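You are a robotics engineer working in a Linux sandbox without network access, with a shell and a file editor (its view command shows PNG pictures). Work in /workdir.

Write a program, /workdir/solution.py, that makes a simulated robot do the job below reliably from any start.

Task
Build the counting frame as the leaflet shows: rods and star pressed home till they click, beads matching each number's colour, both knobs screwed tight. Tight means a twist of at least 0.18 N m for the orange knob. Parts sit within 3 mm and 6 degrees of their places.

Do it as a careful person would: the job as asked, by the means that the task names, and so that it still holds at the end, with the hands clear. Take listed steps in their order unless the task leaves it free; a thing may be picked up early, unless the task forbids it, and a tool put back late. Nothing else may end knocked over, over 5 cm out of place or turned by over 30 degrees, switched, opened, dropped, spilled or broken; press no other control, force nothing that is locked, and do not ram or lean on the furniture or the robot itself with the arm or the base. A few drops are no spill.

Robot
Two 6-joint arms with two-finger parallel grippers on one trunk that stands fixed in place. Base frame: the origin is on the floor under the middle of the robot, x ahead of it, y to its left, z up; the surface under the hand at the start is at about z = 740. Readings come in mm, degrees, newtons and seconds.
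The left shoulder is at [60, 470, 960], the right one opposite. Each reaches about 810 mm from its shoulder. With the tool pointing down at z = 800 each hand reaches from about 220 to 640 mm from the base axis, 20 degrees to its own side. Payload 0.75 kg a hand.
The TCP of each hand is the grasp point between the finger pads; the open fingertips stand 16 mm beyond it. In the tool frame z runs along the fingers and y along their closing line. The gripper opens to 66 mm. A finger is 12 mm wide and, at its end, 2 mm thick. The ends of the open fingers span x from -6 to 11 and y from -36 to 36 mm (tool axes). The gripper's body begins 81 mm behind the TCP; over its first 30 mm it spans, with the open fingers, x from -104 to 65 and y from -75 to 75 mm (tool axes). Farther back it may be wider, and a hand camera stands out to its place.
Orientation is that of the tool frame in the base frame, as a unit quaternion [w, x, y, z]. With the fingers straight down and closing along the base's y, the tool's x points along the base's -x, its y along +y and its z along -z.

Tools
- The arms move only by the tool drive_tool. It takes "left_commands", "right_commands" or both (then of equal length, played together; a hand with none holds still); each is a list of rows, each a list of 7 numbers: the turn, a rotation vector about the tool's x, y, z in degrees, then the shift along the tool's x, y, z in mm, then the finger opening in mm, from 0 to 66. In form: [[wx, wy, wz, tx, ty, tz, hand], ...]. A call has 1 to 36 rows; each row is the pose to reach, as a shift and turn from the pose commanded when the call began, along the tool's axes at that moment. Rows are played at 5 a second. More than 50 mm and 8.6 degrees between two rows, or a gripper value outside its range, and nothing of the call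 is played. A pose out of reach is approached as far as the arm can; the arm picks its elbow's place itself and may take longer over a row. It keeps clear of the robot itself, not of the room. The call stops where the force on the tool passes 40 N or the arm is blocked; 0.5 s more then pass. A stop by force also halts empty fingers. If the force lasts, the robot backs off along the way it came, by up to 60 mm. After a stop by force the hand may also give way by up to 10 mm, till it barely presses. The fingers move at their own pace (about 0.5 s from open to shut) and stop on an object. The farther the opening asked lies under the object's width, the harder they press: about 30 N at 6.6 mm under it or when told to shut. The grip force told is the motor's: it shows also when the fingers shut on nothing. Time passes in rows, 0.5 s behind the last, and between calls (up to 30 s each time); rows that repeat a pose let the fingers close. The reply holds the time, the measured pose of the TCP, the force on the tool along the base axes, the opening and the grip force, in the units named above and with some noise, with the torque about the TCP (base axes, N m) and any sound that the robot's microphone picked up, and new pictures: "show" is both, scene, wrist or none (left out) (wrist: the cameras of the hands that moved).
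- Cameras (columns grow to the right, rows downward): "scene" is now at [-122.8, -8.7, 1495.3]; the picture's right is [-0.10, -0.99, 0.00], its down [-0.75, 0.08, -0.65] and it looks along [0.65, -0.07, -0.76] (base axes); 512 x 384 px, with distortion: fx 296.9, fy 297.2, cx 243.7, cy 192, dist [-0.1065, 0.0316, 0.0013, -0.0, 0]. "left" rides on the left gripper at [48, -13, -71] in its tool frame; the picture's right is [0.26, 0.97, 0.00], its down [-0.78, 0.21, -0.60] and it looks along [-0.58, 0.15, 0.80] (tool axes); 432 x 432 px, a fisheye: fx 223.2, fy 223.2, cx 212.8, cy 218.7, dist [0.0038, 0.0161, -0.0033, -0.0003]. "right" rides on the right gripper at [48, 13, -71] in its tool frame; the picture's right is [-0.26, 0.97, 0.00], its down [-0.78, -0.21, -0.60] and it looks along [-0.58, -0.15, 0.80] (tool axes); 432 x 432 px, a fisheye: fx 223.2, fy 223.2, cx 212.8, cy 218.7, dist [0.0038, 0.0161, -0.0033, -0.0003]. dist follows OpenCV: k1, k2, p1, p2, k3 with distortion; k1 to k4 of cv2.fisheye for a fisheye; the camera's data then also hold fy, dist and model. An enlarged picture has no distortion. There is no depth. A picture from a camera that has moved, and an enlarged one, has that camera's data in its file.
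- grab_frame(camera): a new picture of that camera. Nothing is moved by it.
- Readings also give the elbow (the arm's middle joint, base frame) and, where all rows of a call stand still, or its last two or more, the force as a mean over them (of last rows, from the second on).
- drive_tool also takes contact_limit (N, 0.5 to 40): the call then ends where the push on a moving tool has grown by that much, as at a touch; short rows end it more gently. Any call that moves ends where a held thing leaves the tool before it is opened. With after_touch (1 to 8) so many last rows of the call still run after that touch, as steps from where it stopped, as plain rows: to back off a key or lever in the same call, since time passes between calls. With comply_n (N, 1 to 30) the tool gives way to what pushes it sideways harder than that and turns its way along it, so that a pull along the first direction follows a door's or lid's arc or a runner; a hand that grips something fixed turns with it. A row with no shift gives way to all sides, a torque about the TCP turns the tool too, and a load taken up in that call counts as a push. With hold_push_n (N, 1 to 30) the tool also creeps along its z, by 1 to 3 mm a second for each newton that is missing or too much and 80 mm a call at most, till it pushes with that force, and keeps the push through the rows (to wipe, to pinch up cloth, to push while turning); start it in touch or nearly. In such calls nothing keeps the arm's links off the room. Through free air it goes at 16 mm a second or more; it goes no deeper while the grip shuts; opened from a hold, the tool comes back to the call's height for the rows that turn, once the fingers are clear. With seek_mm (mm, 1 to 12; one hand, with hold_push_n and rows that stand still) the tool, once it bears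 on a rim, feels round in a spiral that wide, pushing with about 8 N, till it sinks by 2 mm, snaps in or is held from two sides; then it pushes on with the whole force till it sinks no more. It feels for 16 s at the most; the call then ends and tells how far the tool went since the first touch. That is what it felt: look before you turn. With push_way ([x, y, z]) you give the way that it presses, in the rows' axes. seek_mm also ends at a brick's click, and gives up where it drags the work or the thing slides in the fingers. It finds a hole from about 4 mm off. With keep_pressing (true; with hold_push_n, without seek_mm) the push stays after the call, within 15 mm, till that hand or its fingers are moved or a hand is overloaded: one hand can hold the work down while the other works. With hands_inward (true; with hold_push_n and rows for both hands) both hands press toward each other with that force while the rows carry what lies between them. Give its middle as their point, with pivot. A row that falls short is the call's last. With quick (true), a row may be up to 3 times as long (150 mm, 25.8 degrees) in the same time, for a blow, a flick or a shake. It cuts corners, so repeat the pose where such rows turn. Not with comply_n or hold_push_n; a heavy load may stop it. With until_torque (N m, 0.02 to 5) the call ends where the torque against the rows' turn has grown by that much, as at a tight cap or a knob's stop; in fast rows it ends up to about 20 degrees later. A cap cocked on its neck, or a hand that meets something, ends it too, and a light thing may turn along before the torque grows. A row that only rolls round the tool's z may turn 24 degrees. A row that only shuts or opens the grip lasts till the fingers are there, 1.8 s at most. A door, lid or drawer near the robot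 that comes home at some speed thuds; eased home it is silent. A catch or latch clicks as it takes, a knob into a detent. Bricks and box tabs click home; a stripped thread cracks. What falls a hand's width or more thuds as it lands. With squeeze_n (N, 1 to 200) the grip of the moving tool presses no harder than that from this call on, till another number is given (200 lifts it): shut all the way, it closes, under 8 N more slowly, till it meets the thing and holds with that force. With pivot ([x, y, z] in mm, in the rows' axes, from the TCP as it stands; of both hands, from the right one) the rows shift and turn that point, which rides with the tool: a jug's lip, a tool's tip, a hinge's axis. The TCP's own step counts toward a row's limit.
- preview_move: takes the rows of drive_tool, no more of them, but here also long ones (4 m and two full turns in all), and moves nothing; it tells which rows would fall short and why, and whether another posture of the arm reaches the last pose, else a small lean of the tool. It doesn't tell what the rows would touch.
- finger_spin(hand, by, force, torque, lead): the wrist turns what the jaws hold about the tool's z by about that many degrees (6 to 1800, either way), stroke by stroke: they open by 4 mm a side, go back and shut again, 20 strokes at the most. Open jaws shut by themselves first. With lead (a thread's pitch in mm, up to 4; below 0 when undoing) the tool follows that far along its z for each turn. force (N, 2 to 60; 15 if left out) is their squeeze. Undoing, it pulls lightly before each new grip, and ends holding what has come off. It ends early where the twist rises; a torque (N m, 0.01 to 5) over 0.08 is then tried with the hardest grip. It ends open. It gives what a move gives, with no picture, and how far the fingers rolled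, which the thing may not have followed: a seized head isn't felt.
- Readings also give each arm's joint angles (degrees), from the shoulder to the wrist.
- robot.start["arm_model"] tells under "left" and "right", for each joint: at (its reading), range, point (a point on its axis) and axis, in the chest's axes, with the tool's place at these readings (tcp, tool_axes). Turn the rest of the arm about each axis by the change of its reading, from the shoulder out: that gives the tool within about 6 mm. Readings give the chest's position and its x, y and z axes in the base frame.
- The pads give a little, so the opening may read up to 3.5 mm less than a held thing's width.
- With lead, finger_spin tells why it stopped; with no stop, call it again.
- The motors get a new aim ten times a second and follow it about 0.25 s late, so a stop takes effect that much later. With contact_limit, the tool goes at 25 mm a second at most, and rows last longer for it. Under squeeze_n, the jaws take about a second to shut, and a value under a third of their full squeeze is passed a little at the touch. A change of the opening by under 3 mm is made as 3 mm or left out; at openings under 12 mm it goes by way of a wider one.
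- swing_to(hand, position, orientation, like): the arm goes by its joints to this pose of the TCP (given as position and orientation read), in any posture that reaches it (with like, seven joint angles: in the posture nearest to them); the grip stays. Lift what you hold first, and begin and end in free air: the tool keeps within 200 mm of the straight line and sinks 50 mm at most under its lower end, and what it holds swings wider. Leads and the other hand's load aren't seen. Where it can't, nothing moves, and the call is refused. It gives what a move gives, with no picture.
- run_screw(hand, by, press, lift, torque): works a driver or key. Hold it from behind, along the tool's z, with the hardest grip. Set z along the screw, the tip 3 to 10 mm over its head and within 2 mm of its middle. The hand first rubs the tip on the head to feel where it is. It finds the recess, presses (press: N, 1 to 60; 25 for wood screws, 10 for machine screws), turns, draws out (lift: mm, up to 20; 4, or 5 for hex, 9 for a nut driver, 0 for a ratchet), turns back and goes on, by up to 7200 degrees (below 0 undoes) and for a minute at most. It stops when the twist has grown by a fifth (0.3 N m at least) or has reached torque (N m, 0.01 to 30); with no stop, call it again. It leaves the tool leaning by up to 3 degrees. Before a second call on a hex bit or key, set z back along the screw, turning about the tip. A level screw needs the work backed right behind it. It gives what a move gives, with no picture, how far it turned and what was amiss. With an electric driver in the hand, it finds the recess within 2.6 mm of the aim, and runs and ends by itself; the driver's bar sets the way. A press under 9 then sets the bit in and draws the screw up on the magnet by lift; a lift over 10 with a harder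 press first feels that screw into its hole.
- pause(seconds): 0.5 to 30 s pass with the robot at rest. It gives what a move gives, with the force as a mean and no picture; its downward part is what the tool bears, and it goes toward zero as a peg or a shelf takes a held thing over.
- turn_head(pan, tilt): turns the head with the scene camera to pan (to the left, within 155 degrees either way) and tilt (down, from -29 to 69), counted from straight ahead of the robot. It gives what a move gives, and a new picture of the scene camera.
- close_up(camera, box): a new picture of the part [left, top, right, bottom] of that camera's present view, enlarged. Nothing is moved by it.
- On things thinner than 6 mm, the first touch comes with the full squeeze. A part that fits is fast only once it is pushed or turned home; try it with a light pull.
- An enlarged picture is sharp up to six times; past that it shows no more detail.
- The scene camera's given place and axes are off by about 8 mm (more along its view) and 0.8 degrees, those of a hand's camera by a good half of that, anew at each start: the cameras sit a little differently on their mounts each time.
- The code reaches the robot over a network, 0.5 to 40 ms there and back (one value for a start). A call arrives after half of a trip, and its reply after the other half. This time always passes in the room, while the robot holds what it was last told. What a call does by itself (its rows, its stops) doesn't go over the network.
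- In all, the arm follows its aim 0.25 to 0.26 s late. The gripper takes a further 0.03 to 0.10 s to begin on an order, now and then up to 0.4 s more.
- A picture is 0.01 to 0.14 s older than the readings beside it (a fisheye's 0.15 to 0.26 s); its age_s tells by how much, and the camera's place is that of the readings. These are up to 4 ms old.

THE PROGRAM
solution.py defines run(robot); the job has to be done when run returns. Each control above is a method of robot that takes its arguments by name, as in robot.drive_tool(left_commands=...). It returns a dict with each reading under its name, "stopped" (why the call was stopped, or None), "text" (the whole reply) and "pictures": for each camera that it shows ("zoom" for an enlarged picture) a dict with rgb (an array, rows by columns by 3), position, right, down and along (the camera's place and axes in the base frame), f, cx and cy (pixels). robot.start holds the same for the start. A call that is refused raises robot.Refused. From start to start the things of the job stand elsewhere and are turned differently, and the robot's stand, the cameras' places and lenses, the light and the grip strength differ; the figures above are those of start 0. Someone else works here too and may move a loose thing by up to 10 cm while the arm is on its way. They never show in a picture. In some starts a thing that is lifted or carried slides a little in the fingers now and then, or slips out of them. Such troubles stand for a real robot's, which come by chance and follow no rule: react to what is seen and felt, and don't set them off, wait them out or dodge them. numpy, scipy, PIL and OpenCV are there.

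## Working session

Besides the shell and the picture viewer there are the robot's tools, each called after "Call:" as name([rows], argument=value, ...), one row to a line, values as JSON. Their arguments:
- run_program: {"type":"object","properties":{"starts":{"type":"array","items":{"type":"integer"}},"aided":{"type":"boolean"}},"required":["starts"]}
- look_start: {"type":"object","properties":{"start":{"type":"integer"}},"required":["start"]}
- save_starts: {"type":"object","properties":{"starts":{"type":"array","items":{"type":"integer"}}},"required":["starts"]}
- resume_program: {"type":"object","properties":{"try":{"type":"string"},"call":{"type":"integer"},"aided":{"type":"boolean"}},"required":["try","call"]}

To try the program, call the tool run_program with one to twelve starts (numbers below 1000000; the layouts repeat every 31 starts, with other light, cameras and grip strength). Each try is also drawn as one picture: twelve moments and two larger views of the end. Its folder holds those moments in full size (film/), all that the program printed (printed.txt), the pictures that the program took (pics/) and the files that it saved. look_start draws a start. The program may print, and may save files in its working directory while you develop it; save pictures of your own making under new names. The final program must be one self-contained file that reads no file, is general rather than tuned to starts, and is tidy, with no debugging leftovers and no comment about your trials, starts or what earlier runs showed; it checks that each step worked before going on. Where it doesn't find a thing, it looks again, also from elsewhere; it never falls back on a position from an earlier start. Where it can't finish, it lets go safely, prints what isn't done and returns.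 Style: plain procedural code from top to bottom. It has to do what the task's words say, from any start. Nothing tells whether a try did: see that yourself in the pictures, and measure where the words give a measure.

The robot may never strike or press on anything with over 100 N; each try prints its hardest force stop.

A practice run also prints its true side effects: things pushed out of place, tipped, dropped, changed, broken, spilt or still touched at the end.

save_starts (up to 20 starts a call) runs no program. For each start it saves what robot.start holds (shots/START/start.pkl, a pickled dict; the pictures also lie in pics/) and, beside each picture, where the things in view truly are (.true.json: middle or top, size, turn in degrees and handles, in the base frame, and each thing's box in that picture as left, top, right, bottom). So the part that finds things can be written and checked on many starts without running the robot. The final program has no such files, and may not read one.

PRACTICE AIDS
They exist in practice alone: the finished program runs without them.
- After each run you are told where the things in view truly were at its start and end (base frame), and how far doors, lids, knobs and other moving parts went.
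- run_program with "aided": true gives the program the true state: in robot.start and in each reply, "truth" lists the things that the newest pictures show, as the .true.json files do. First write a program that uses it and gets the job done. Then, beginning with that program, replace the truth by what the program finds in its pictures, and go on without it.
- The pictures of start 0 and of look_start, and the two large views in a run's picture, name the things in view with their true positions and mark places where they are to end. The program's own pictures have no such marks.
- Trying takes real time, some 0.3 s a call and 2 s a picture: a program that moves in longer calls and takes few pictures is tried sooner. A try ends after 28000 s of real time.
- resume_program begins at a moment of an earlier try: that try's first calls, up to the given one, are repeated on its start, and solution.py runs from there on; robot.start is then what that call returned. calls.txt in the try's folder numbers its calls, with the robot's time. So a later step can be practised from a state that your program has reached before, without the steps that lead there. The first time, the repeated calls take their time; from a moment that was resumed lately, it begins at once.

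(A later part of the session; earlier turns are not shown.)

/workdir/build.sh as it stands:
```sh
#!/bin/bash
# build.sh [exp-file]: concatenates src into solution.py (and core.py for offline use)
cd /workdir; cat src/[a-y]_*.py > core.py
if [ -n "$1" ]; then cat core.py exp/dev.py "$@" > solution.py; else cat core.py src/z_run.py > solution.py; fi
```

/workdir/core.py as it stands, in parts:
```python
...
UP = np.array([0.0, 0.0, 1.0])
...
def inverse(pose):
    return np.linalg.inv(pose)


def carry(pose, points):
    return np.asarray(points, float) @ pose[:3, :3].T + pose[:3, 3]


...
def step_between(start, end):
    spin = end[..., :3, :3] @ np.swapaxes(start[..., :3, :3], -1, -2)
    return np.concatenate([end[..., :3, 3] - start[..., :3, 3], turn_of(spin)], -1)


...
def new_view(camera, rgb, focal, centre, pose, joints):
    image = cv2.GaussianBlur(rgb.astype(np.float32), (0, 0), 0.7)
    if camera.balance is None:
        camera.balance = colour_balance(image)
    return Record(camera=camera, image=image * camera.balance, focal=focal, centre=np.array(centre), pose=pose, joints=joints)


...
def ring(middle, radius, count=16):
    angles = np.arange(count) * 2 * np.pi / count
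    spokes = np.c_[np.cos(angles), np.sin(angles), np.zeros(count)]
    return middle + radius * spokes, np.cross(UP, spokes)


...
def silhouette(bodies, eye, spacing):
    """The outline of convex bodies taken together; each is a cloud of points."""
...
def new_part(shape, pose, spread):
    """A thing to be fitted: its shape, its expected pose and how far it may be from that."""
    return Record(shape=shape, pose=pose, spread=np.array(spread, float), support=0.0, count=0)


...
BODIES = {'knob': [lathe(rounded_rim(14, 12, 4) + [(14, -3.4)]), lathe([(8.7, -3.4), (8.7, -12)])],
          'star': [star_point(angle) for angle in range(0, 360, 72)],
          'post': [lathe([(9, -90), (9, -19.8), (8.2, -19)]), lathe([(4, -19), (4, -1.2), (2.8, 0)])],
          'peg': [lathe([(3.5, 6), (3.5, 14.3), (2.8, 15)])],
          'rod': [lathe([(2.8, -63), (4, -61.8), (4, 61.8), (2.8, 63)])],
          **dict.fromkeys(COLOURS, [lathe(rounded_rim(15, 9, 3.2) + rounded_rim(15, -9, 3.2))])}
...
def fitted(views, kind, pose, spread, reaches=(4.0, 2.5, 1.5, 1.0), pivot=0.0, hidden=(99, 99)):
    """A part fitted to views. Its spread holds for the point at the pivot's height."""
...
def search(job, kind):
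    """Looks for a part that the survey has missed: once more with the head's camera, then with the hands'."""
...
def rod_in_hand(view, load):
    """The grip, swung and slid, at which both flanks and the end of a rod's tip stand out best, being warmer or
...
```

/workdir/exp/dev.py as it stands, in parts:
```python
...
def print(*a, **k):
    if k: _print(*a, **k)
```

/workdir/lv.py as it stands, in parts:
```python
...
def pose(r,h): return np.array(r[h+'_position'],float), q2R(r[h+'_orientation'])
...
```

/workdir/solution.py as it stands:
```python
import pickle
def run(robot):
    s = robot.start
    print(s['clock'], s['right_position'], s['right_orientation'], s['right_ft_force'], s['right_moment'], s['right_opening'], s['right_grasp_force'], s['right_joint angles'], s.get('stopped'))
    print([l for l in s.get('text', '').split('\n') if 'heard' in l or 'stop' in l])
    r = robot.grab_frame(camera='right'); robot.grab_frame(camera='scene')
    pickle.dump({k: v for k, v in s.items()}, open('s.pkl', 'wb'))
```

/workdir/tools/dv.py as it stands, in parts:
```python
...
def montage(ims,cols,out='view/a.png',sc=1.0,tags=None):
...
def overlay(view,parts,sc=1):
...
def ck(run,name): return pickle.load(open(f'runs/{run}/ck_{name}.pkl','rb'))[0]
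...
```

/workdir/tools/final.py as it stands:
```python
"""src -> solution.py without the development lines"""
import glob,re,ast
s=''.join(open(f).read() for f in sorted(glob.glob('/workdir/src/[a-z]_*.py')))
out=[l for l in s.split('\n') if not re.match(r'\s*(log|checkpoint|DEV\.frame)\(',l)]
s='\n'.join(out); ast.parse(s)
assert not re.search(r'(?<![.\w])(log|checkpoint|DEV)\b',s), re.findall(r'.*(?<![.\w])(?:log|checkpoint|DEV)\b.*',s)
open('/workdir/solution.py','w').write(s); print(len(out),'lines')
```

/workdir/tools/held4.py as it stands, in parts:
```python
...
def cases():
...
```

Call:
resume_program(try="052_start44", call=234)

```text
start 44: the program ran to its end; ended at 365 s after 2 calls; force stops 0; side effects: count rod is still touched; picture: runs/054_start44/film.png
truly, at the start (base frame, mm): counting frame base middle [545.0, -2.0, 813.0], turned -171.0 degrees; purple bead middle [616.0, 252.0, 754.0], turned -119.0 degrees; blue bead middle [487.0, 312.0, 754.0], turned -82.0 degrees; blue bead middle [688.0, 307.0, 754.0], turned -82.0 degrees; red bead middle [557.0, 288.0, 754.0], turned -82.0 degrees; red bead middle [697.0, 241.0, 754.0], turned -82.0 degrees; red bead middle [548.0, 354.0, 754.0], turned -82.0 degrees; green bead middle [496.0, 246.0, 754.0], turned -82.0 degrees; green bead middle [679.0, 372.0, 754.0], turned -82.0 degrees; green bead middle [566.0, 223.0, 754.0], turned -82.0 degrees; green bead middle [638.0, 337.0, 754.0], turned -167.0 degrees; top rail middle [589.0, -213.0, 761.0], turned -21.0 degrees; bead rod middle [530.0, -441.0, 812.0], turned -89.0 degrees; bead rod middle [580.0, -440.0, 812.0], turned -89.0 degrees; bead rod middle [630.0, -439.0, 812.0], turned -89.0 degrees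; bead rod middle [680.0, -438.0, 812.0], turned -89.0 degrees
truly, at the end (base frame, mm): counting frame base middle [281.0, -12.0, 813.0], turned -97.0 degrees; purple bead middle [616.0, 252.0, 754.0], turned -119.0 degrees; blue bead middle [487.0, 312.0, 754.0], turned -82.0 degrees; blue bead middle [688.0, 307.0, 754.0], turned -82.0 degrees; red bead middle [557.0, 288.0, 754.0], turned -82.0 degrees; red bead middle [697.0, 241.0, 754.0], turned -82.0 degrees; red bead middle [548.0, 354.0, 754.0], turned -82.0 degrees; green bead middle [496.0, 246.0, 754.0], turned -82.0 degrees; green bead middle [679.0, 372.0, 754.0], turned -82.0 degrees; green bead middle [566.0, 223.0, 754.0], turned -82.0 degrees; green bead middle [638.0, 337.0, 754.0], turned -167.0 degrees; top rail middle [589.0, -213.0, 761.0], turned -21.0 degrees; bead rod middle [296.0, -39.0, 815.0], turned -21.0 degrees; bead rod middle [302.0, 11.0, 815.0], turned -21.0 degrees; bead rod middle [309.0, 61.0, 815.0], turned -19.0 degrees; bead rod middle [290.0, -89.0, 816.0], turned -19.0 degrees
365.0 [291.0, -90.0, 865.2] [0.146, -0.55, 0.817, 0.088] [0.0, 1.5, 1.9] [0.02, 0.15, -0.03] 6.4 33.0 [57.6, 15.6, 0.0, 111.2, 4.3, 33.9, -13.5] None
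[]
```

Call:
resume_program(try="052_start44", call=235)

```text
start 44: the program ran to its end; ended at 367 s after 2 calls; force stops 0; side effects: count rod is still touched; picture: runs/055_start44/film.png
truly, at the start (base frame, mm): counting frame base middle [545.0, -2.0, 813.0], turned -171.0 degrees; purple bead middle [616.0, 252.0, 754.0], turned -119.0 degrees; blue bead middle [487.0, 312.0, 754.0], turned -82.0 degrees; blue bead middle [688.0, 307.0, 754.0], turned -82.0 degrees; red bead middle [557.0, 288.0, 754.0], turned -82.0 degrees; red bead middle [697.0, 241.0, 754.0], turned -82.0 degrees; red bead middle [548.0, 354.0, 754.0], turned -82.0 degrees; green bead middle [496.0, 246.0, 754.0], turned -82.0 degrees; green bead middle [679.0, 372.0, 754.0], turned -82.0 degrees; green bead middle [566.0, 223.0, 754.0], turned -82.0 degrees; green bead middle [638.0, 337.0, 754.0], turned -167.0 degrees; top rail middle [589.0, -213.0, 761.0], turned -21.0 degrees; bead rod middle [530.0, -441.0, 812.0], turned -89.0 degrees; bead rod middle [580.0, -440.0, 812.0], turned -89.0 degrees; bead rod middle [630.0, -439.0, 812.0], turned -89.0 degrees; bead rod middle [680.0, -438.0, 812.0], turned -89.0 degrees
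truly, at the end (base frame, mm): counting frame base middle [281.0, -12.0, 813.0], turned -97.0 degrees; purple bead middle [616.0, 252.0, 754.0], turned -119.0 degrees; blue bead middle [487.0, 312.0, 754.0], turned -82.0 degrees; blue bead middle [688.0, 307.0, 754.0], turned -82.0 degrees; red bead middle [557.0, 288.0, 754.0], turned -82.0 degrees; red bead middle [697.0, 241.0, 754.0], turned -82.0 degrees; red bead middle [548.0, 354.0, 754.0], turned -82.0 degrees; green bead middle [496.0, 246.0, 754.0], turned -82.0 degrees; green bead middle [679.0, 372.0, 754.0], turned -82.0 degrees; green bead middle [566.0, 223.0, 754.0], turned -82.0 degrees; green bead middle [638.0, 337.0, 754.0], turned -167.0 degrees; top rail middle [589.0, -213.0, 761.0], turned -21.0 degrees; bead rod middle [296.0, -39.0, 815.0], turned -21.0 degrees; bead rod middle [302.0, 11.0, 815.0], turned -21.0 degrees; bead rod middle [309.0, 61.0, 815.0], turned -19.0 degrees; bead rod middle [290.0, -87.0, 815.0], turned -15.0 degrees
366.5 [291.4, -87.5, 863.9] [0.154, -0.552, 0.814, 0.093] [-1.9, -2.7, 8.3] [0.15, -0.08, -0.04] 6.4 33.0 [57.7, 15.7, 0.0, 111.7, 5.0, 32.2, -14.4] None
['heard: snap']
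```

Call:
resume_program(try="052_start44", call=236)

```text
start 44: the program ran to its end; ended at 369 s after 2 calls; force stops 0; side effects: count rod is still touched; picture: runs/056_start44/film.png
truly, at the start (base frame, mm): counting frame base middle [545.0, -2.0, 813.0], turned -171.0 degrees; purple bead middle [616.0, 252.0, 754.0], turned -119.0 degrees; blue bead middle [487.0, 312.0, 754.0], turned -82.0 degrees; blue bead middle [688.0, 307.0, 754.0], turned -82.0 degrees; red bead middle [557.0, 288.0, 754.0], turned -82.0 degrees; red bead middle [697.0, 241.0, 754.0], turned -82.0 degrees; red bead middle [548.0, 354.0, 754.0], turned -82.0 degrees; green bead middle [496.0, 246.0, 754.0], turned -82.0 degrees; green bead middle [679.0, 372.0, 754.0], turned -82.0 degrees; green bead middle [566.0, 223.0, 754.0], turned -82.0 degrees; green bead middle [638.0, 337.0, 754.0], turned -167.0 degrees; top rail middle [589.0, -213.0, 761.0], turned -21.0 degrees; bead rod middle [530.0, -441.0, 812.0], turned -89.0 degrees; bead rod middle [580.0, -440.0, 812.0], turned -89.0 degrees; bead rod middle [630.0, -439.0, 812.0], turned -89.0 degrees; bead rod middle [680.0, -438.0, 812.0], turned -89.0 degrees
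truly, at the end (base frame, mm): counting frame base middle [279.0, -18.0, 828.0], turned -97.0 degrees; purple bead middle [616.0, 252.0, 754.0], turned -119.0 degrees; blue bead middle [487.0, 312.0, 754.0], turned -82.0 degrees; blue bead middle [688.0, 307.0, 754.0], turned -82.0 degrees; red bead middle [557.0, 288.0, 754.0], turned -82.0 degrees; red bead middle [697.0, 241.0, 754.0], turned -82.0 degrees; red bead middle [548.0, 354.0, 754.0], turned -82.0 degrees; green bead middle [496.0, 246.0, 754.0], turned -82.0 degrees; green bead middle [679.0, 372.0, 754.0], turned -82.0 degrees; green bead middle [566.0, 223.0, 754.0], turned -82.0 degrees; green bead middle [638.0, 337.0, 754.0], turned -167.0 degrees; top rail middle [589.0, -213.0, 761.0], turned -21.0 degrees; bead rod middle [294.0, -45.0, 833.0], turned -21.0 degrees; bead rod middle [300.0, 4.0, 827.0], turned -21.0 degrees; bead rod middle [307.0, 54.0, 821.0], turned -19.0 degrees; bead rod middle [288.0, -94.0, 839.0], turned -12.0 degrees
368.6 [289.6, -91.1, 887.2] [0.142, -0.556, 0.814, 0.085] [0.1, 1.7, -5.8] [-0.32, -0.04, 0.01] 6.7 33.0 [57.7, 13.2, 0.0, 109.6, 4.0, 38.5, -13.8] None
[]
```

Call:
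resume_program(try="052_start44", call=237)

```text
start 44: the program ran to its end; ended at 372 s after 2 calls; force stops 0; side effects: count base is still touched; picture: runs/057_start44/film.png
truly, at the start (base frame, mm): counting frame base middle [545.0, -2.0, 813.0], turned -171.0 degrees; purple bead middle [616.0, 252.0, 754.0], turned -119.0 degrees; blue bead middle [487.0, 312.0, 754.0], turned -82.0 degrees; blue bead middle [688.0, 307.0, 754.0], turned -82.0 degrees; red bead middle [557.0, 288.0, 754.0], turned -82.0 degrees; red bead middle [697.0, 241.0, 754.0], turned -82.0 degrees; red bead middle [548.0, 354.0, 754.0], turned -82.0 degrees; green bead middle [496.0, 246.0, 754.0], turned -82.0 degrees; green bead middle [679.0, 372.0, 754.0], turned -82.0 degrees; green bead middle [566.0, 223.0, 754.0], turned -82.0 degrees; green bead middle [638.0, 337.0, 754.0], turned -167.0 degrees; top rail middle [589.0, -213.0, 761.0], turned -21.0 degrees; bead rod middle [530.0, -441.0, 812.0], turned -89.0 degrees; bead rod middle [580.0, -440.0, 812.0], turned -89.0 degrees; bead rod middle [630.0, -439.0, 812.0], turned -89.0 degrees; bead rod middle [680.0, -438.0, 812.0], turned -89.0 degrees
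truly, at the end (base frame, mm): counting frame base middle [220.0, -178.0, 888.0], turned 118.0 degrees; purple bead middle [616.0, 252.0, 754.0], turned -119.0 degrees; blue bead middle [487.0, 312.0, 754.0], turned -82.0 degrees; blue bead middle [688.0, 307.0, 754.0], turned -82.0 degrees; red bead middle [557.0, 288.0, 754.0], turned -82.0 degrees; red bead middle [697.0, 241.0, 754.0], turned -82.0 degrees; red bead middle [548.0, 354.0, 754.0], turned -82.0 degrees; green bead middle [496.0, 246.0, 754.0], turned -82.0 degrees; green bead middle [679.0, 372.0, 754.0], turned -82.0 degrees; green bead middle [566.0, 223.0, 754.0], turned -82.0 degrees; green bead middle [638.0, 337.0, 754.0], turned -167.0 degrees; top rail middle [589.0, -213.0, 761.0], turned -21.0 degrees; bead rod middle [199.0, -168.0, 909.0], turned -152.0 degrees; bead rod middle [220.0, -209.0, 890.0], turned -152.0 degrees; bead rod middle [242.0, -250.0, 870.0], turned -150.0 degrees; bead rod middle [177.0, -127.0, 928.0], turned -134.0 degrees
372.4 [131.8, -108.6, 973.1] [0.181, -0.152, 0.971, 0.022] [0.0, 2.8, 0.8] [0.1, 0.1, 0.02] 0.0 25.8 [89.5, 0.0, 0.0, 109.6, -22.1, 65.9, 80.1] stopped in row 17 (right hand): the held thing left the tool; the commanded pose is now the measured one
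['stopped in row 17 (right hand): the held thing left the tool; the commanded pose is now the measured one']
```

```bash
cd /workdir; python3 tools/final.py; ./build.sh >/dev/null; python3 tools/final.py; grep -E "load rod|mate|slid|PICK|grip " runs/053_start44/log.txt | tail -20 | cut -c1-190; cat > /tmp/a.py <<'EOF'
import sys; sys.path.insert(0,'/workdir/tools')
from held4 import *
import json
core.log=lambda *a:None
C=[c for c in cases() if c.run=='053_start44']; c=C[-1]; job=ck('053_start44','rod_4')
J=json.load(open('runs/052_start44/pics/262_zoom.json')); rgb=cv2.imread('runs/052_start44/pics/262_zoom.png')[:,:,::-1]
v=new_view(job.right,rgb,J['f'],[J['cx'],J['cy']],c.view.pose,None)
g=rod_in_hand(v,Record(kind='rod',grip=c.grip)); s=fitted([v],'tip',g,[0.2,0.5,0.2,0.7,1,0.7],(1.5,1,1),48.0)
print(step_between(c.grip,g),step_between(c.grip,s.pose),s.support, carry(inverse(c.grip),carry(s.pose,-63*UP)))
pickle.dump(Record(run='052_start44',n=262,view=Record(**{**vars(v),'camera':None}),grip=c.grip,pose=c.grip,support=0),open('runs/held44.pkl','wb'))
full=lambda eye:[(*silhouette(BODIES['rod'],eye,1.5),'any'),(*ring(UP*63,2.8,24),'any')]
montage([np.clip(v.image,0,255),overlay(v,[new_part(full,s.pose,[1]*6)]),overlay(v,[new_part(full,c.grip,[1]*6)]),overlay(c.view,[new_part(full,c.pose,[1]*6)])],4)
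EOF
python3 /tmp/a.py
```

```text
2297 lines
2297 lines
[154 198s] PICK rod right 5.48 26.0 [ 3.85 43.28 62.12 -2.45 65.09  5.12] tilt 10.03 [ 632.64 -437.59  813.08]
[161 216s] grip 6.4 8.0 [-0.86 -0.3   0.33 -0.08 -0.02 -0.01] 32.4
[165 225s] load rod plain support 1.0 53 step [-0.92 -0.16 -0.61 -0.19 -0.93  0.05] pinch [-0.89  0.39 47.58]
[170 236s]    mate [0. 0. 0.] [-0.55 -1.27  2.14 -0.    0.   -0.22] depth 11.14 [1.6 4.  0.4] 6.6
[171 237s] slid 18.0 17.62 [0.1 0.2 0.5]
[175 243s] PICK rod right 5.87 26.0 [ 3.75 39.73 68.07 -1.66 72.61  4.75] tilt 0.21 [ 582.8  -438.86  813.07]
[182 258s] grip 6.4 8.0 [ 0.82 -0.8   0.22 -0.19 -0.02 -0.17] 32.9
[186 268s] load rod plain support 1.0 45 step [-0.12  0.07 -0.   -0.   -0.15 -0.01] pinch [ 0.82  0.08 48.21]
[193 282s]    mate [0. 0. 0.] [-0.62 -0.39  0.18  0.    0.    0.1 ] depth 9.18 [2.  4.1 0.5] 6.4
[194 284s] slid 18.0 17.26 [-0.5 -0.3 -1.1]
[199 292s] PICK rod right 5.86 26.0 [ 4.06 30.21 85.15 -1.84 65.22  5.12] tilt 0.01 [ 532.78 -439.95  813.  ]
[204 302s] grip 6.4 8.0 [ 1.37  0.81 -0.65 -0.06 -0.19  0.04] 33.7
[208 312s] load rod plain support 1.0 47 step [ 0.12 -0.29 -2.26 -0.11  0.15 -0.  ] pinch [ 1.39  0.42 45.09]
[214 322s]    mate [0. 0. 0.] [-0.98 -0.92  1.08  0.    0.   -0.05] depth 10.08 [-1.3 -2.2 -0.3] 6.6
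[215 324s] slid 18.0 17.88 [ 0.3  0.5 -1. ]
[219 329s] PICK rod right 4.91 26.0 [ 4.44 45.42 59.93 -3.39 55.12  6.18] tilt 20.06 [ 673.13 -431.33  813.05]
[224 339s] grip 6.4 8.0 [ 1.35 -0.21 -1.38 -0.19  0.07 -0.21] 33.7
[228 348s] load rod plain support 0.97 61 step [-1.89  0.33 -5.67 -0.09  0.13  0.01] pinch [ 1.41 -0.14 40.65]
[233 359s]    mate [0. 0. 0.] [-0.48  0.03  0.84  0.   -0.    0.46] depth 9.84 [-0.5  2.8 -0.6] 6.4
[234 360s] slid 18.0 12.51 [-2.4 -2.   6.2]
[-0.2  -0.49  3.28  0.   -1.6   0.  ] [-0.21 -0.04  3.3  -0.04 -1.6   0.01] 1.0 [  3.07  -0.01 -66.  ]
```

View /workdir/view/a.png

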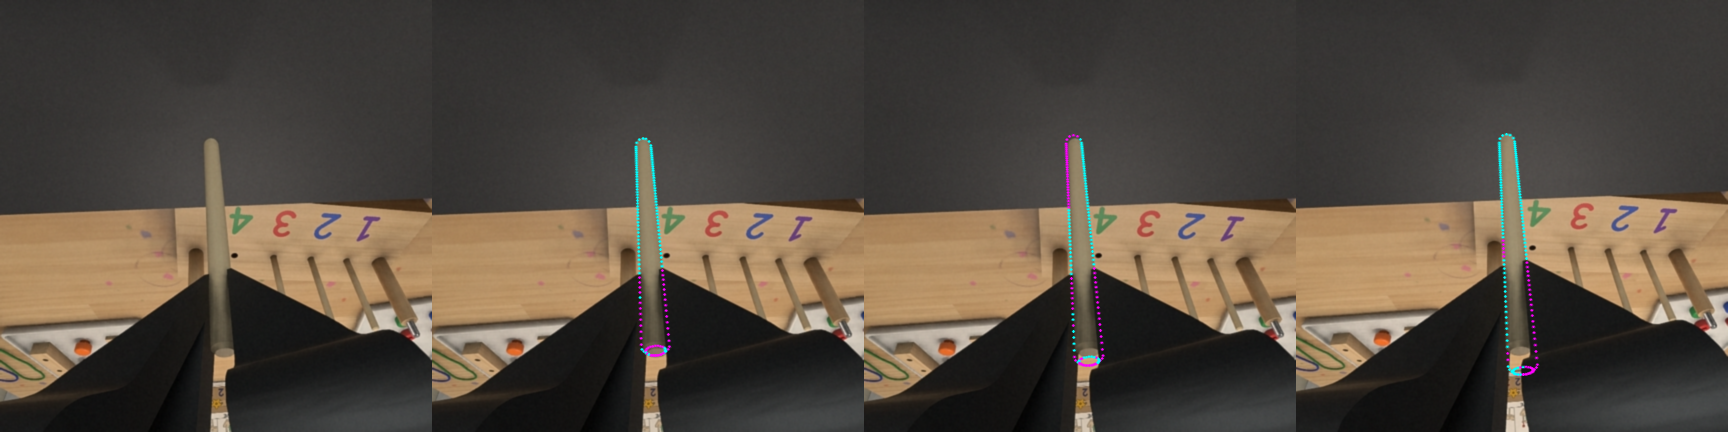

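```bash
cd /workdir; cat > tools/held5.py <<'EOF'
import sys; sys.path.insert(0,'/workdir/tools')
from held4 import *
def truths():
    """cases followed by a clean insertion; c.err = how much lower the true tip was than estimated"""
    C=[c for c in cases() if c.run!='045_start8']; L={}
    for c in C:
        lines=L.setdefault(c.run,open(f'runs/{c.run}/log.txt').read().split('\n')); c.err=None
        i=[k for k,l in enumerate(lines) if l.startswith(f'[{c.n} ') and 'load rod' in l][0]; last=None; snap=False
        for l in lines[i+1:]:
            if 'load rod' in l or 'CHECKPOINT' in l or 'MISHAP' in l or 'on top' in l: break
            if 'snap' in l: snap=True
            m=re.search(r'slid 18.0 (\S+)',l)
            if m: last=18-float(m[1]); c.slid=last
            m=re.search(r'press \d+ \[(.*?)\]',l)
            if m: last=-float(m[1].split()[2])
            if snap and last is not None and ('press' in l or 'slid' in l): c.err=last; break
        c.tilt=np.degrees(np.arctan2(-c.grip[0,2],-c.grip[2,2]))
        c.slide=(c.pose[:3,3]-c.grip[:3,3])@c.grip[:3,2]
    return C
if __name__=='__main__':
    C=truths(); G=[c for c in C if c.err is not None]; print(len(C),len(G))
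    for t in range(-50,51,10):
        g=[c for c in G if abs(c.tilt-t)<5]
        if g: print(t,len(g),' '.join(f'{c.slide:.0f}/{c.err:.0f}' for c in sorted(g,key=lambda c:c.slide)))
EOF
python3 tools/held5.py
```

```text
175 90
-10 1 0/4
0 54 -1/1 -1/2 -1/0 -1/-0 -1/0 -1/-4 -0/-1 -0/1 -0/-1 -0/0 -0/-1 -0/-2 -0/-1 0/0 0/-3 0/-0 0/-2 0/0 1/0 1/1 1/-0 1/0 1/1 1/0 1/-1 1/-1 1/-1 1/-1 1/0 1/-0 1/1 1/1 1/-0 1/1 1/1 1/1 1/-1 1/-1 1/0 1/-1 2/-1 2/-0 2/0 2/-0 2/-1 2/-2 2/-0 2/-1 2/-2 2/1 4/4 10/1 10/1 10/4
10 31 -2/-0 -1/2 -1/0 -1/-2 -1/-2 -0/-1 -0/1 -0/2 0/-1 0/-0 0/-1 0/-2 1/1 1/-1 1/-6 1/-0 1/-0 1/-1 1/0 1/-1 1/-0 1/-0 1/-1 1/-1 1/-3 1/-0 1/0 2/0 2/-4 2/-2 6/4
20 4 -1/6 1/0 1/0 6/5
```

```bash
cd /workdir && ls && wc -l src/*.py
```

```text
&1
build.sh
cal.pkl
core.py
exp
lib0.py
lv.py
mot0.py
pics
rodset.pkl
runs
shots
sight.pkl
solution.py
src
src_037b
src_041
src_045
src_048
src_old
start0
strokes.pkl
tools
view
vis0.py
x0.pkl
   168 src/a_geometry.py
   130 src/b_motion.py
   208 src/c_vision.py
    80 src/d_base.py
   128 src/e_calibration.py
   296 src/f_parts.py
   137 src/g_survey.py
   158 src/h_hand.py
    63 src/h_search.py
   154 src/i_drag.py
   332 src/j_pick.py
   206 src/k_place.py
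   155 src/l_fasten.py
   112 src/m_job.py
    12 src/z_run.py
  2339 total
```

```bash
cd /workdir && cat src/k_place.py src/h_search.py
```

```text
# ---------------------------------------------------------------- putting a held part onto the frame
# A seat is the pose that a part has on the finished frame, in the base's frame.

ROD_TOP, RAIL_TOP, STROKE = 108.0, 110.0, 155.0
# The height at which a part's lower end first meets what it goes on or into, how much lower it is tried,
# and how much lower it has to get to be on.
ENTRY = {'rod': (0.0, 9.0, 5.0), 'rail': (STUD_TOP, 8.0, 5.0), 'knob': (STUD_TOP, 2.0, 0.7), 'star': (RAIL_TOP + PEG_HEIGHT, 8.0, 3.5),
         **dict.fromkeys(COLOURS, (ROD_TOP, 12.0, 6.0))}


def round_about(radius):
    return [radius * level(angle) for angle in np.linspace(0, 360, int(4 * radius), endpoint=False)]


# The offsets that are tried, in groups with a new measurement before each. A rod that misses swings in the fingers.
CENTRE = [np.zeros(3)]
ROD_TRIES = [[offset] for offset in CENTRE * 3 + round_about(1.2)]
OTHER_TRIES = [CENTRE * 2 + round_about(radius) for radius in (1.1, 1.1, 2.1, 3.0)]


def first_touch(kind, seat):
    """The pose over its seat at which a part begins to go on."""
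    return shifted(seat, UP * (ENTRY[kind][0] + HEIGHTS[kind] / 2 - seat[2, 3]))


def railed(job):
    return any(part.kind == 'rail' for part in job.built)


def frame_shape(job):
    """The digits and holes of the base with the studs and rods that stand free on it."""
    columns = [('post', post + UP * STUD_TOP, -7 if railed(job) else -50) for post in POSTS]
    columns += [('rod', part.pose[:3, 3], 30) for part in job.built if part.kind == 'rod' and not railed(job)]

    def shape(eye):
        standing = [(points + place, tangents, edge) for kind, place, least in columns
                    for points, tangents, edge in outlines_of(kind, eye - place, (-np.inf, least))]
        return base_shape(job.empty_holes)(eye) + standing
    return shape


def borne_out(view, shape, pose, share):
    """Whether a good number of a shape's edges show, with this share of them lying right on it."""
    edges = gather_edges(view, Record(shape=shape, pose=pose), 3.0)[0]
    log('   borne', np.sum(np.abs(edges[:, 6]) < 2.5 * edges[:, 7]), len(edges))
    return np.sum(np.abs(edges[:, 6]) < 2.5 * edges[:, 7]) > max(35, share * len(edges))


def look_at_frame(job, arm, seat):
    """The base's pose as the hand's camera finds it round a seat, or None."""
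    along = np.clip(seat[0, 3], -45, 45)
    view = look(job, arm, carry(job.base, np.vstack([grid([along - 50, along + 50], [-50, 22], [0]), seat[:3, 3]])), 8)
    for shift in [np.zeros(3)] + [distance * level(angle) for distance in (7, 14) for angle in range(0, 360, 45)]:
        base = fit([view], new_part(frame_shape(job), shifted(job.base, shift), [8, 8, 1, 0.2, 0.2, 4]), (5, 4, 3, 2, 1, 1))
        if borne_out(view, base_shape([]), base.pose, 0.8) and borne_out(view, base.shape, base.pose, 0.55):
            log('frame', base.support, base.count, len(gather_edges(view, base, 3.0)[0]), shift, step_between(job.base, base.pose))
            DEV.frame(view, base)
            if length(carry(base.pose, POSTS) - carry(job.base, POSTS)).max() > 3:
                job.base = frame([*base.pose[:2, 3], job.base[2, 3]], yaw=yaw_of(base.pose))
            return base.pose
    return None


def approach(job, arm, kind, seat, pose, opening=None):
    """Goes to 35 mm over a pose and gives the base's pose as measured from there. Where the hand or
    the rail hides the digits, that is done from the side first."""
    behind = carry(inverse(job.base) @ pose, arm.mount[:3, 3])[1] - POSTS[0, 1]
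    if arm.load and kind == 'rail':
        aside = 50.0 * (behind > 0)
    else:
        aside = -max(behind + 15, 0) * (kind == 'rail' or railed(job))
    for vantage in ([0, aside, 35], [0, min(aside, 0) - 40, 60], [-0.5 * seat[0, 3], min(aside, 0) - 60, 80]):
        place = shifted(pose, job.base[:3, :3] @ vantage)
        travel(job, arm, true_tool(arm, raised(arm, shifted(place, -UP), place[2, 3])), opening)
        base = look_at_frame(job, arm, seat)
        if base is not None:
            if length(np.subtract(vantage, UP * 35)) > 15:
                line(arm, shifted(pose, UP * 35))
            return base
    raise Mishap('the base is not where it was')


def hover(job, arm, seat):
    """Brings the held part over its seat and measures both. Gives the tool's pose at first touch."""
    load = arm.load
    if load.kind == 'rod':
        look_at_held_rod(job, arm)
    for _ in range(3):
        touches = spun(job.base @ first_touch(load.kind, seat), load.kind)
        mark, pose = best_pose(job, arm, [touch @ inverse(load.grip) for touch in touches], arm.width + 8, obstacles(job), 35)
        log('hover', mark, None if pose is None else joints_for(arm, pose))
        if mark < -30:
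            break
        touch = inverse(job.base) @ pose @ load.grip
        base = approach(job, arm, load.kind, touch, pose)
        if load.kind != 'rod':
            look_at_load(job, arm)
        exact = base @ touch @ inverse(load.grip)
        step = step_between(pose, exact)
        if length(step[:3]) < 15 and length(step[3:]) < 7:
            return exact
    raise Mishap(f'the {load.kind} sits askew in the hand')


def lower_end(load):
    return carry(load.grip, -UP * HEIGHTS[load.kind] / 2)


def sunk(arm, pose, point):
    """How far a point of the tool's frame lies under its place at this pose."""
    return (carry(pose, point) - carry(arm.tool, point))[2]


def roll(arm, angle, **options):
    """Turns the last joint alone to this angle. Tells whether that was stopped."""
    start = commanded(arm)
    end = np.append(start[:5], angle)
    stopped = play(arm, [*np.linspace(start, end, int(abs(angle - start[5]) / 23) + 2)[1:], end], **options)
    if stopped:
        arm.command = forward(arm, np.append(start[:5], arm.joints[5]))
    return bool(stopped)


def mate(arm, pose, offsets):
    """Lowers the held part past its first touch, at each of these offsets till it goes on.
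    Gives the tool's pose at first touch as corrected, or None."""
    kind, point = arm.load.kind, lower_end(arm.load)
    _, depth, enough = ENTRY[kind]
    correction = settle(arm, shifted(pose, UP * 5), point, 2.0 if kind in COLOURS else 0.9, POSTS[1, 0] * (kind == 'rail'), 25.0)
    for offset in offsets:
        miss = come_down(arm, shifted(pose, offset - UP * depth), point, correction, depth + 10)
        log('   mate', offset, miss, 'depth', depth + miss[2], arm.force, arm.width)
        if not holding(arm):
            raise Mishap(f'the {kind} slipped out')
        if sunk(arm, pose, point) > enough:
            return shifted(pose, (offset + correction[:3]) * [1, 1, 0])
        correction += 0.3 * np.clip(miss, -2, 2) * [1, 1, 0, 0, 0, 1]
    return None


def start_thread(arm, pose):
    """Sets the held knob on its stud and turns it with a light push. Tells whether it went onto the thread."""
    point = lower_end(arm.load)
    _, depth, enough = ENTRY['knob']
    correction = settle(arm, shifted(pose, UP * 4), point, 0.8, rise=25.0)
    come_down(arm, shifted(pose, -UP * depth), point, correction, depth + 10)
    log('   mate knob', carry(arm.tool, point) - carry(pose, point), arm.force, arm.width)
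    press(arm, shifted(pose, -UP), point, 6, 2)
    log('   thread', carry(arm.tool, point) - carry(pose, point), arm.force)
    angle = commanded(arm)[5]
    roll(arm, STROKE, until_torque=0.12)
    log('   thread', carry(arm.tool, point) - carry(pose, point), arm.force, arm.width)
    if holding(arm) and sunk(arm, pose, point) < enough and not roll(arm, angle - 20, until_torque=0.12):
        return False
    let_go(arm, 40.0, 0.0)
    return True


def press_home(arm, pose, point, forces):
    """Presses with each of these forces till there is a click, or till the hand slips past its pose."""
    for force in forces:
        if arm.clicked or sunk(arm, pose, point) > 3 or press(arm, pose, point, force, 4):
            break
        log('   press', force, carry(pose, point) - carry(arm.tool, point), arm.force, arm.clicked)


def slide_on(job, arm, pose, seat):
    """Takes a part that has gone on down toward its seat and lets it go. Tells whether it went down."""
    kind, point = arm.load.kind, lower_end(arm.load)
    depth = first_touch(kind, seat)[2, 3] - seat[2, 3]
    if kind in COLOURS:
        cloud, boxes = obstacles(job), hand_boxes(40.0)
        free = [deep for deep in range(20, 50, 5) if deep < depth - 2 and clearance(shifted(pose, -UP * deep), boxes, cloud) > 5]
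        depth = max(free, default=20)
    line(arm, shifted(pose, -UP * (depth + 3 * (kind == 'rail'))), speed=4.0)
    log('slid', depth, sunk(arm, pose, point), arm.force)
    if sunk(arm, pose, point) < (10 if kind in COLOURS else depth - 8):
        return False
    if kind in ('rod', 'star'):
        press_home(arm, shifted(pose, -UP * depth), point, (9, 15, 20))
    let_go(arm, min(PINCH[kind][2] + 12, OPEN), depth + 25.0 if kind in COLOURS else 45.0)
    return True


def put_on(job, arm, seat):
    """Puts the held part on its seat."""
    job.left.clicked, job.right.clicked, kind = False, False, arm.load.kind
    for _ in range(2):
        if held_right(job, arm):
            break
        arm = hand_over(job, arm)
    arm.load.tries += 1
    if kind == 'knob':
        for offset in CENTRE * 2 + round_about(1.2):
            if start_thread(arm, shifted(hover(job, arm, seat), offset)):
                return
            lift(arm, 35.0, 6.0)
    else:
        for offsets in ROD_TRIES if kind == 'rod' else OTHER_TRIES:
            pose = mate(arm, hover(job, arm, seat), offsets)
            if pose is not None and slide_on(job, arm, pose, seat):
                return
            lift(arm, 35.0, 6.0)
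    raise Mishap(f'the {kind} does not go on')


# ---------------------------------------------------------------- looking again

def hand_views(job, places):
    """Views of these places on the table from above, each by the nearer hand's camera."""
    for x, y in places:
        place = np.array([x, y, job.table])
        arm = nearest_arm(job, place)
        pose = None if arm.load else viewing_pose(arm, place, 340, 0, 5)
        if pose is not None:
            make_way(job, arm)
            travel(job, arm, pose, OPEN)
            yield look(job, arm, place + grid([-140, 140], [-140, 140], [0]))


def back_off(job):
    """Lifts the hands off whatever they were at. What they hold stays in them."""
    for arm in (job.left, job.right):
        if holding(arm):
            lift(arm, 40.0 * (arm.tool[2, 3] < job.table + 250))
        elif arm.tool[2, 3] < job.table + 250:
            let_go(arm, min(max(arm.width + 10, 24.0), OPEN), 40.0)
        else:
            arm.load = None


def find_base(job):
    """Notes where the base stands now. Where the head doesn't see it, the hands look for it."""
    retire(job, job.left)
    retire(job, job.right)
    found = base_from_head(job)
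    if found is None:
        x, y = job.base[:2, 3]
        for view in hand_views(job, [(x, y), (x + 60, y - 60), (x + 60, y + 60), (x - 40, y - 100), (x - 40, y + 100)]):
            base = base_in_view(job, view, job.base)
            if base:
                found = view, base
                break
        retire(job, job.left)
        retire(job, job.right)
    if found is None:
        raise Stuck('the base is not to be seen')
    add_placement(job, *found)


def hidden_parts(job, views, kind):
    """The loose parts of a kind with fallen rods too. The hands seek those only where the platform hides them from the head."""
    fallen = [rod for view in views if kind == 'rod' for rod in believable(job, view, fallen_rods(job, view))
              if view.camera is job.scene or (rod.pose[0, 3] < 250 and rod.support > 0.45)]
    return distinct(loose_parts(job, views, kind) + fallen)


def search(job, kind):
    """Looks for a part that the survey has missed: once more with the head's camera, then with the hands'."""
    places = [(x, side * y) for side in (1, -1) for x, y in ((230, 110), (420, 60), (280, 330), (540, 260), (540, 460))]
    for views in itertools.chain([head_views(job)], ([view] for view in hand_views(job, places))):
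        found = hidden_parts(job, views, kind)
        log('search', kind, [(*p.pose[:3, 3].round().astype(int).tolist(), round(float(p.support), 2)) for p in found])
        if found:
            job.loose.append(found[0])
            return
    job.phantoms = []
```

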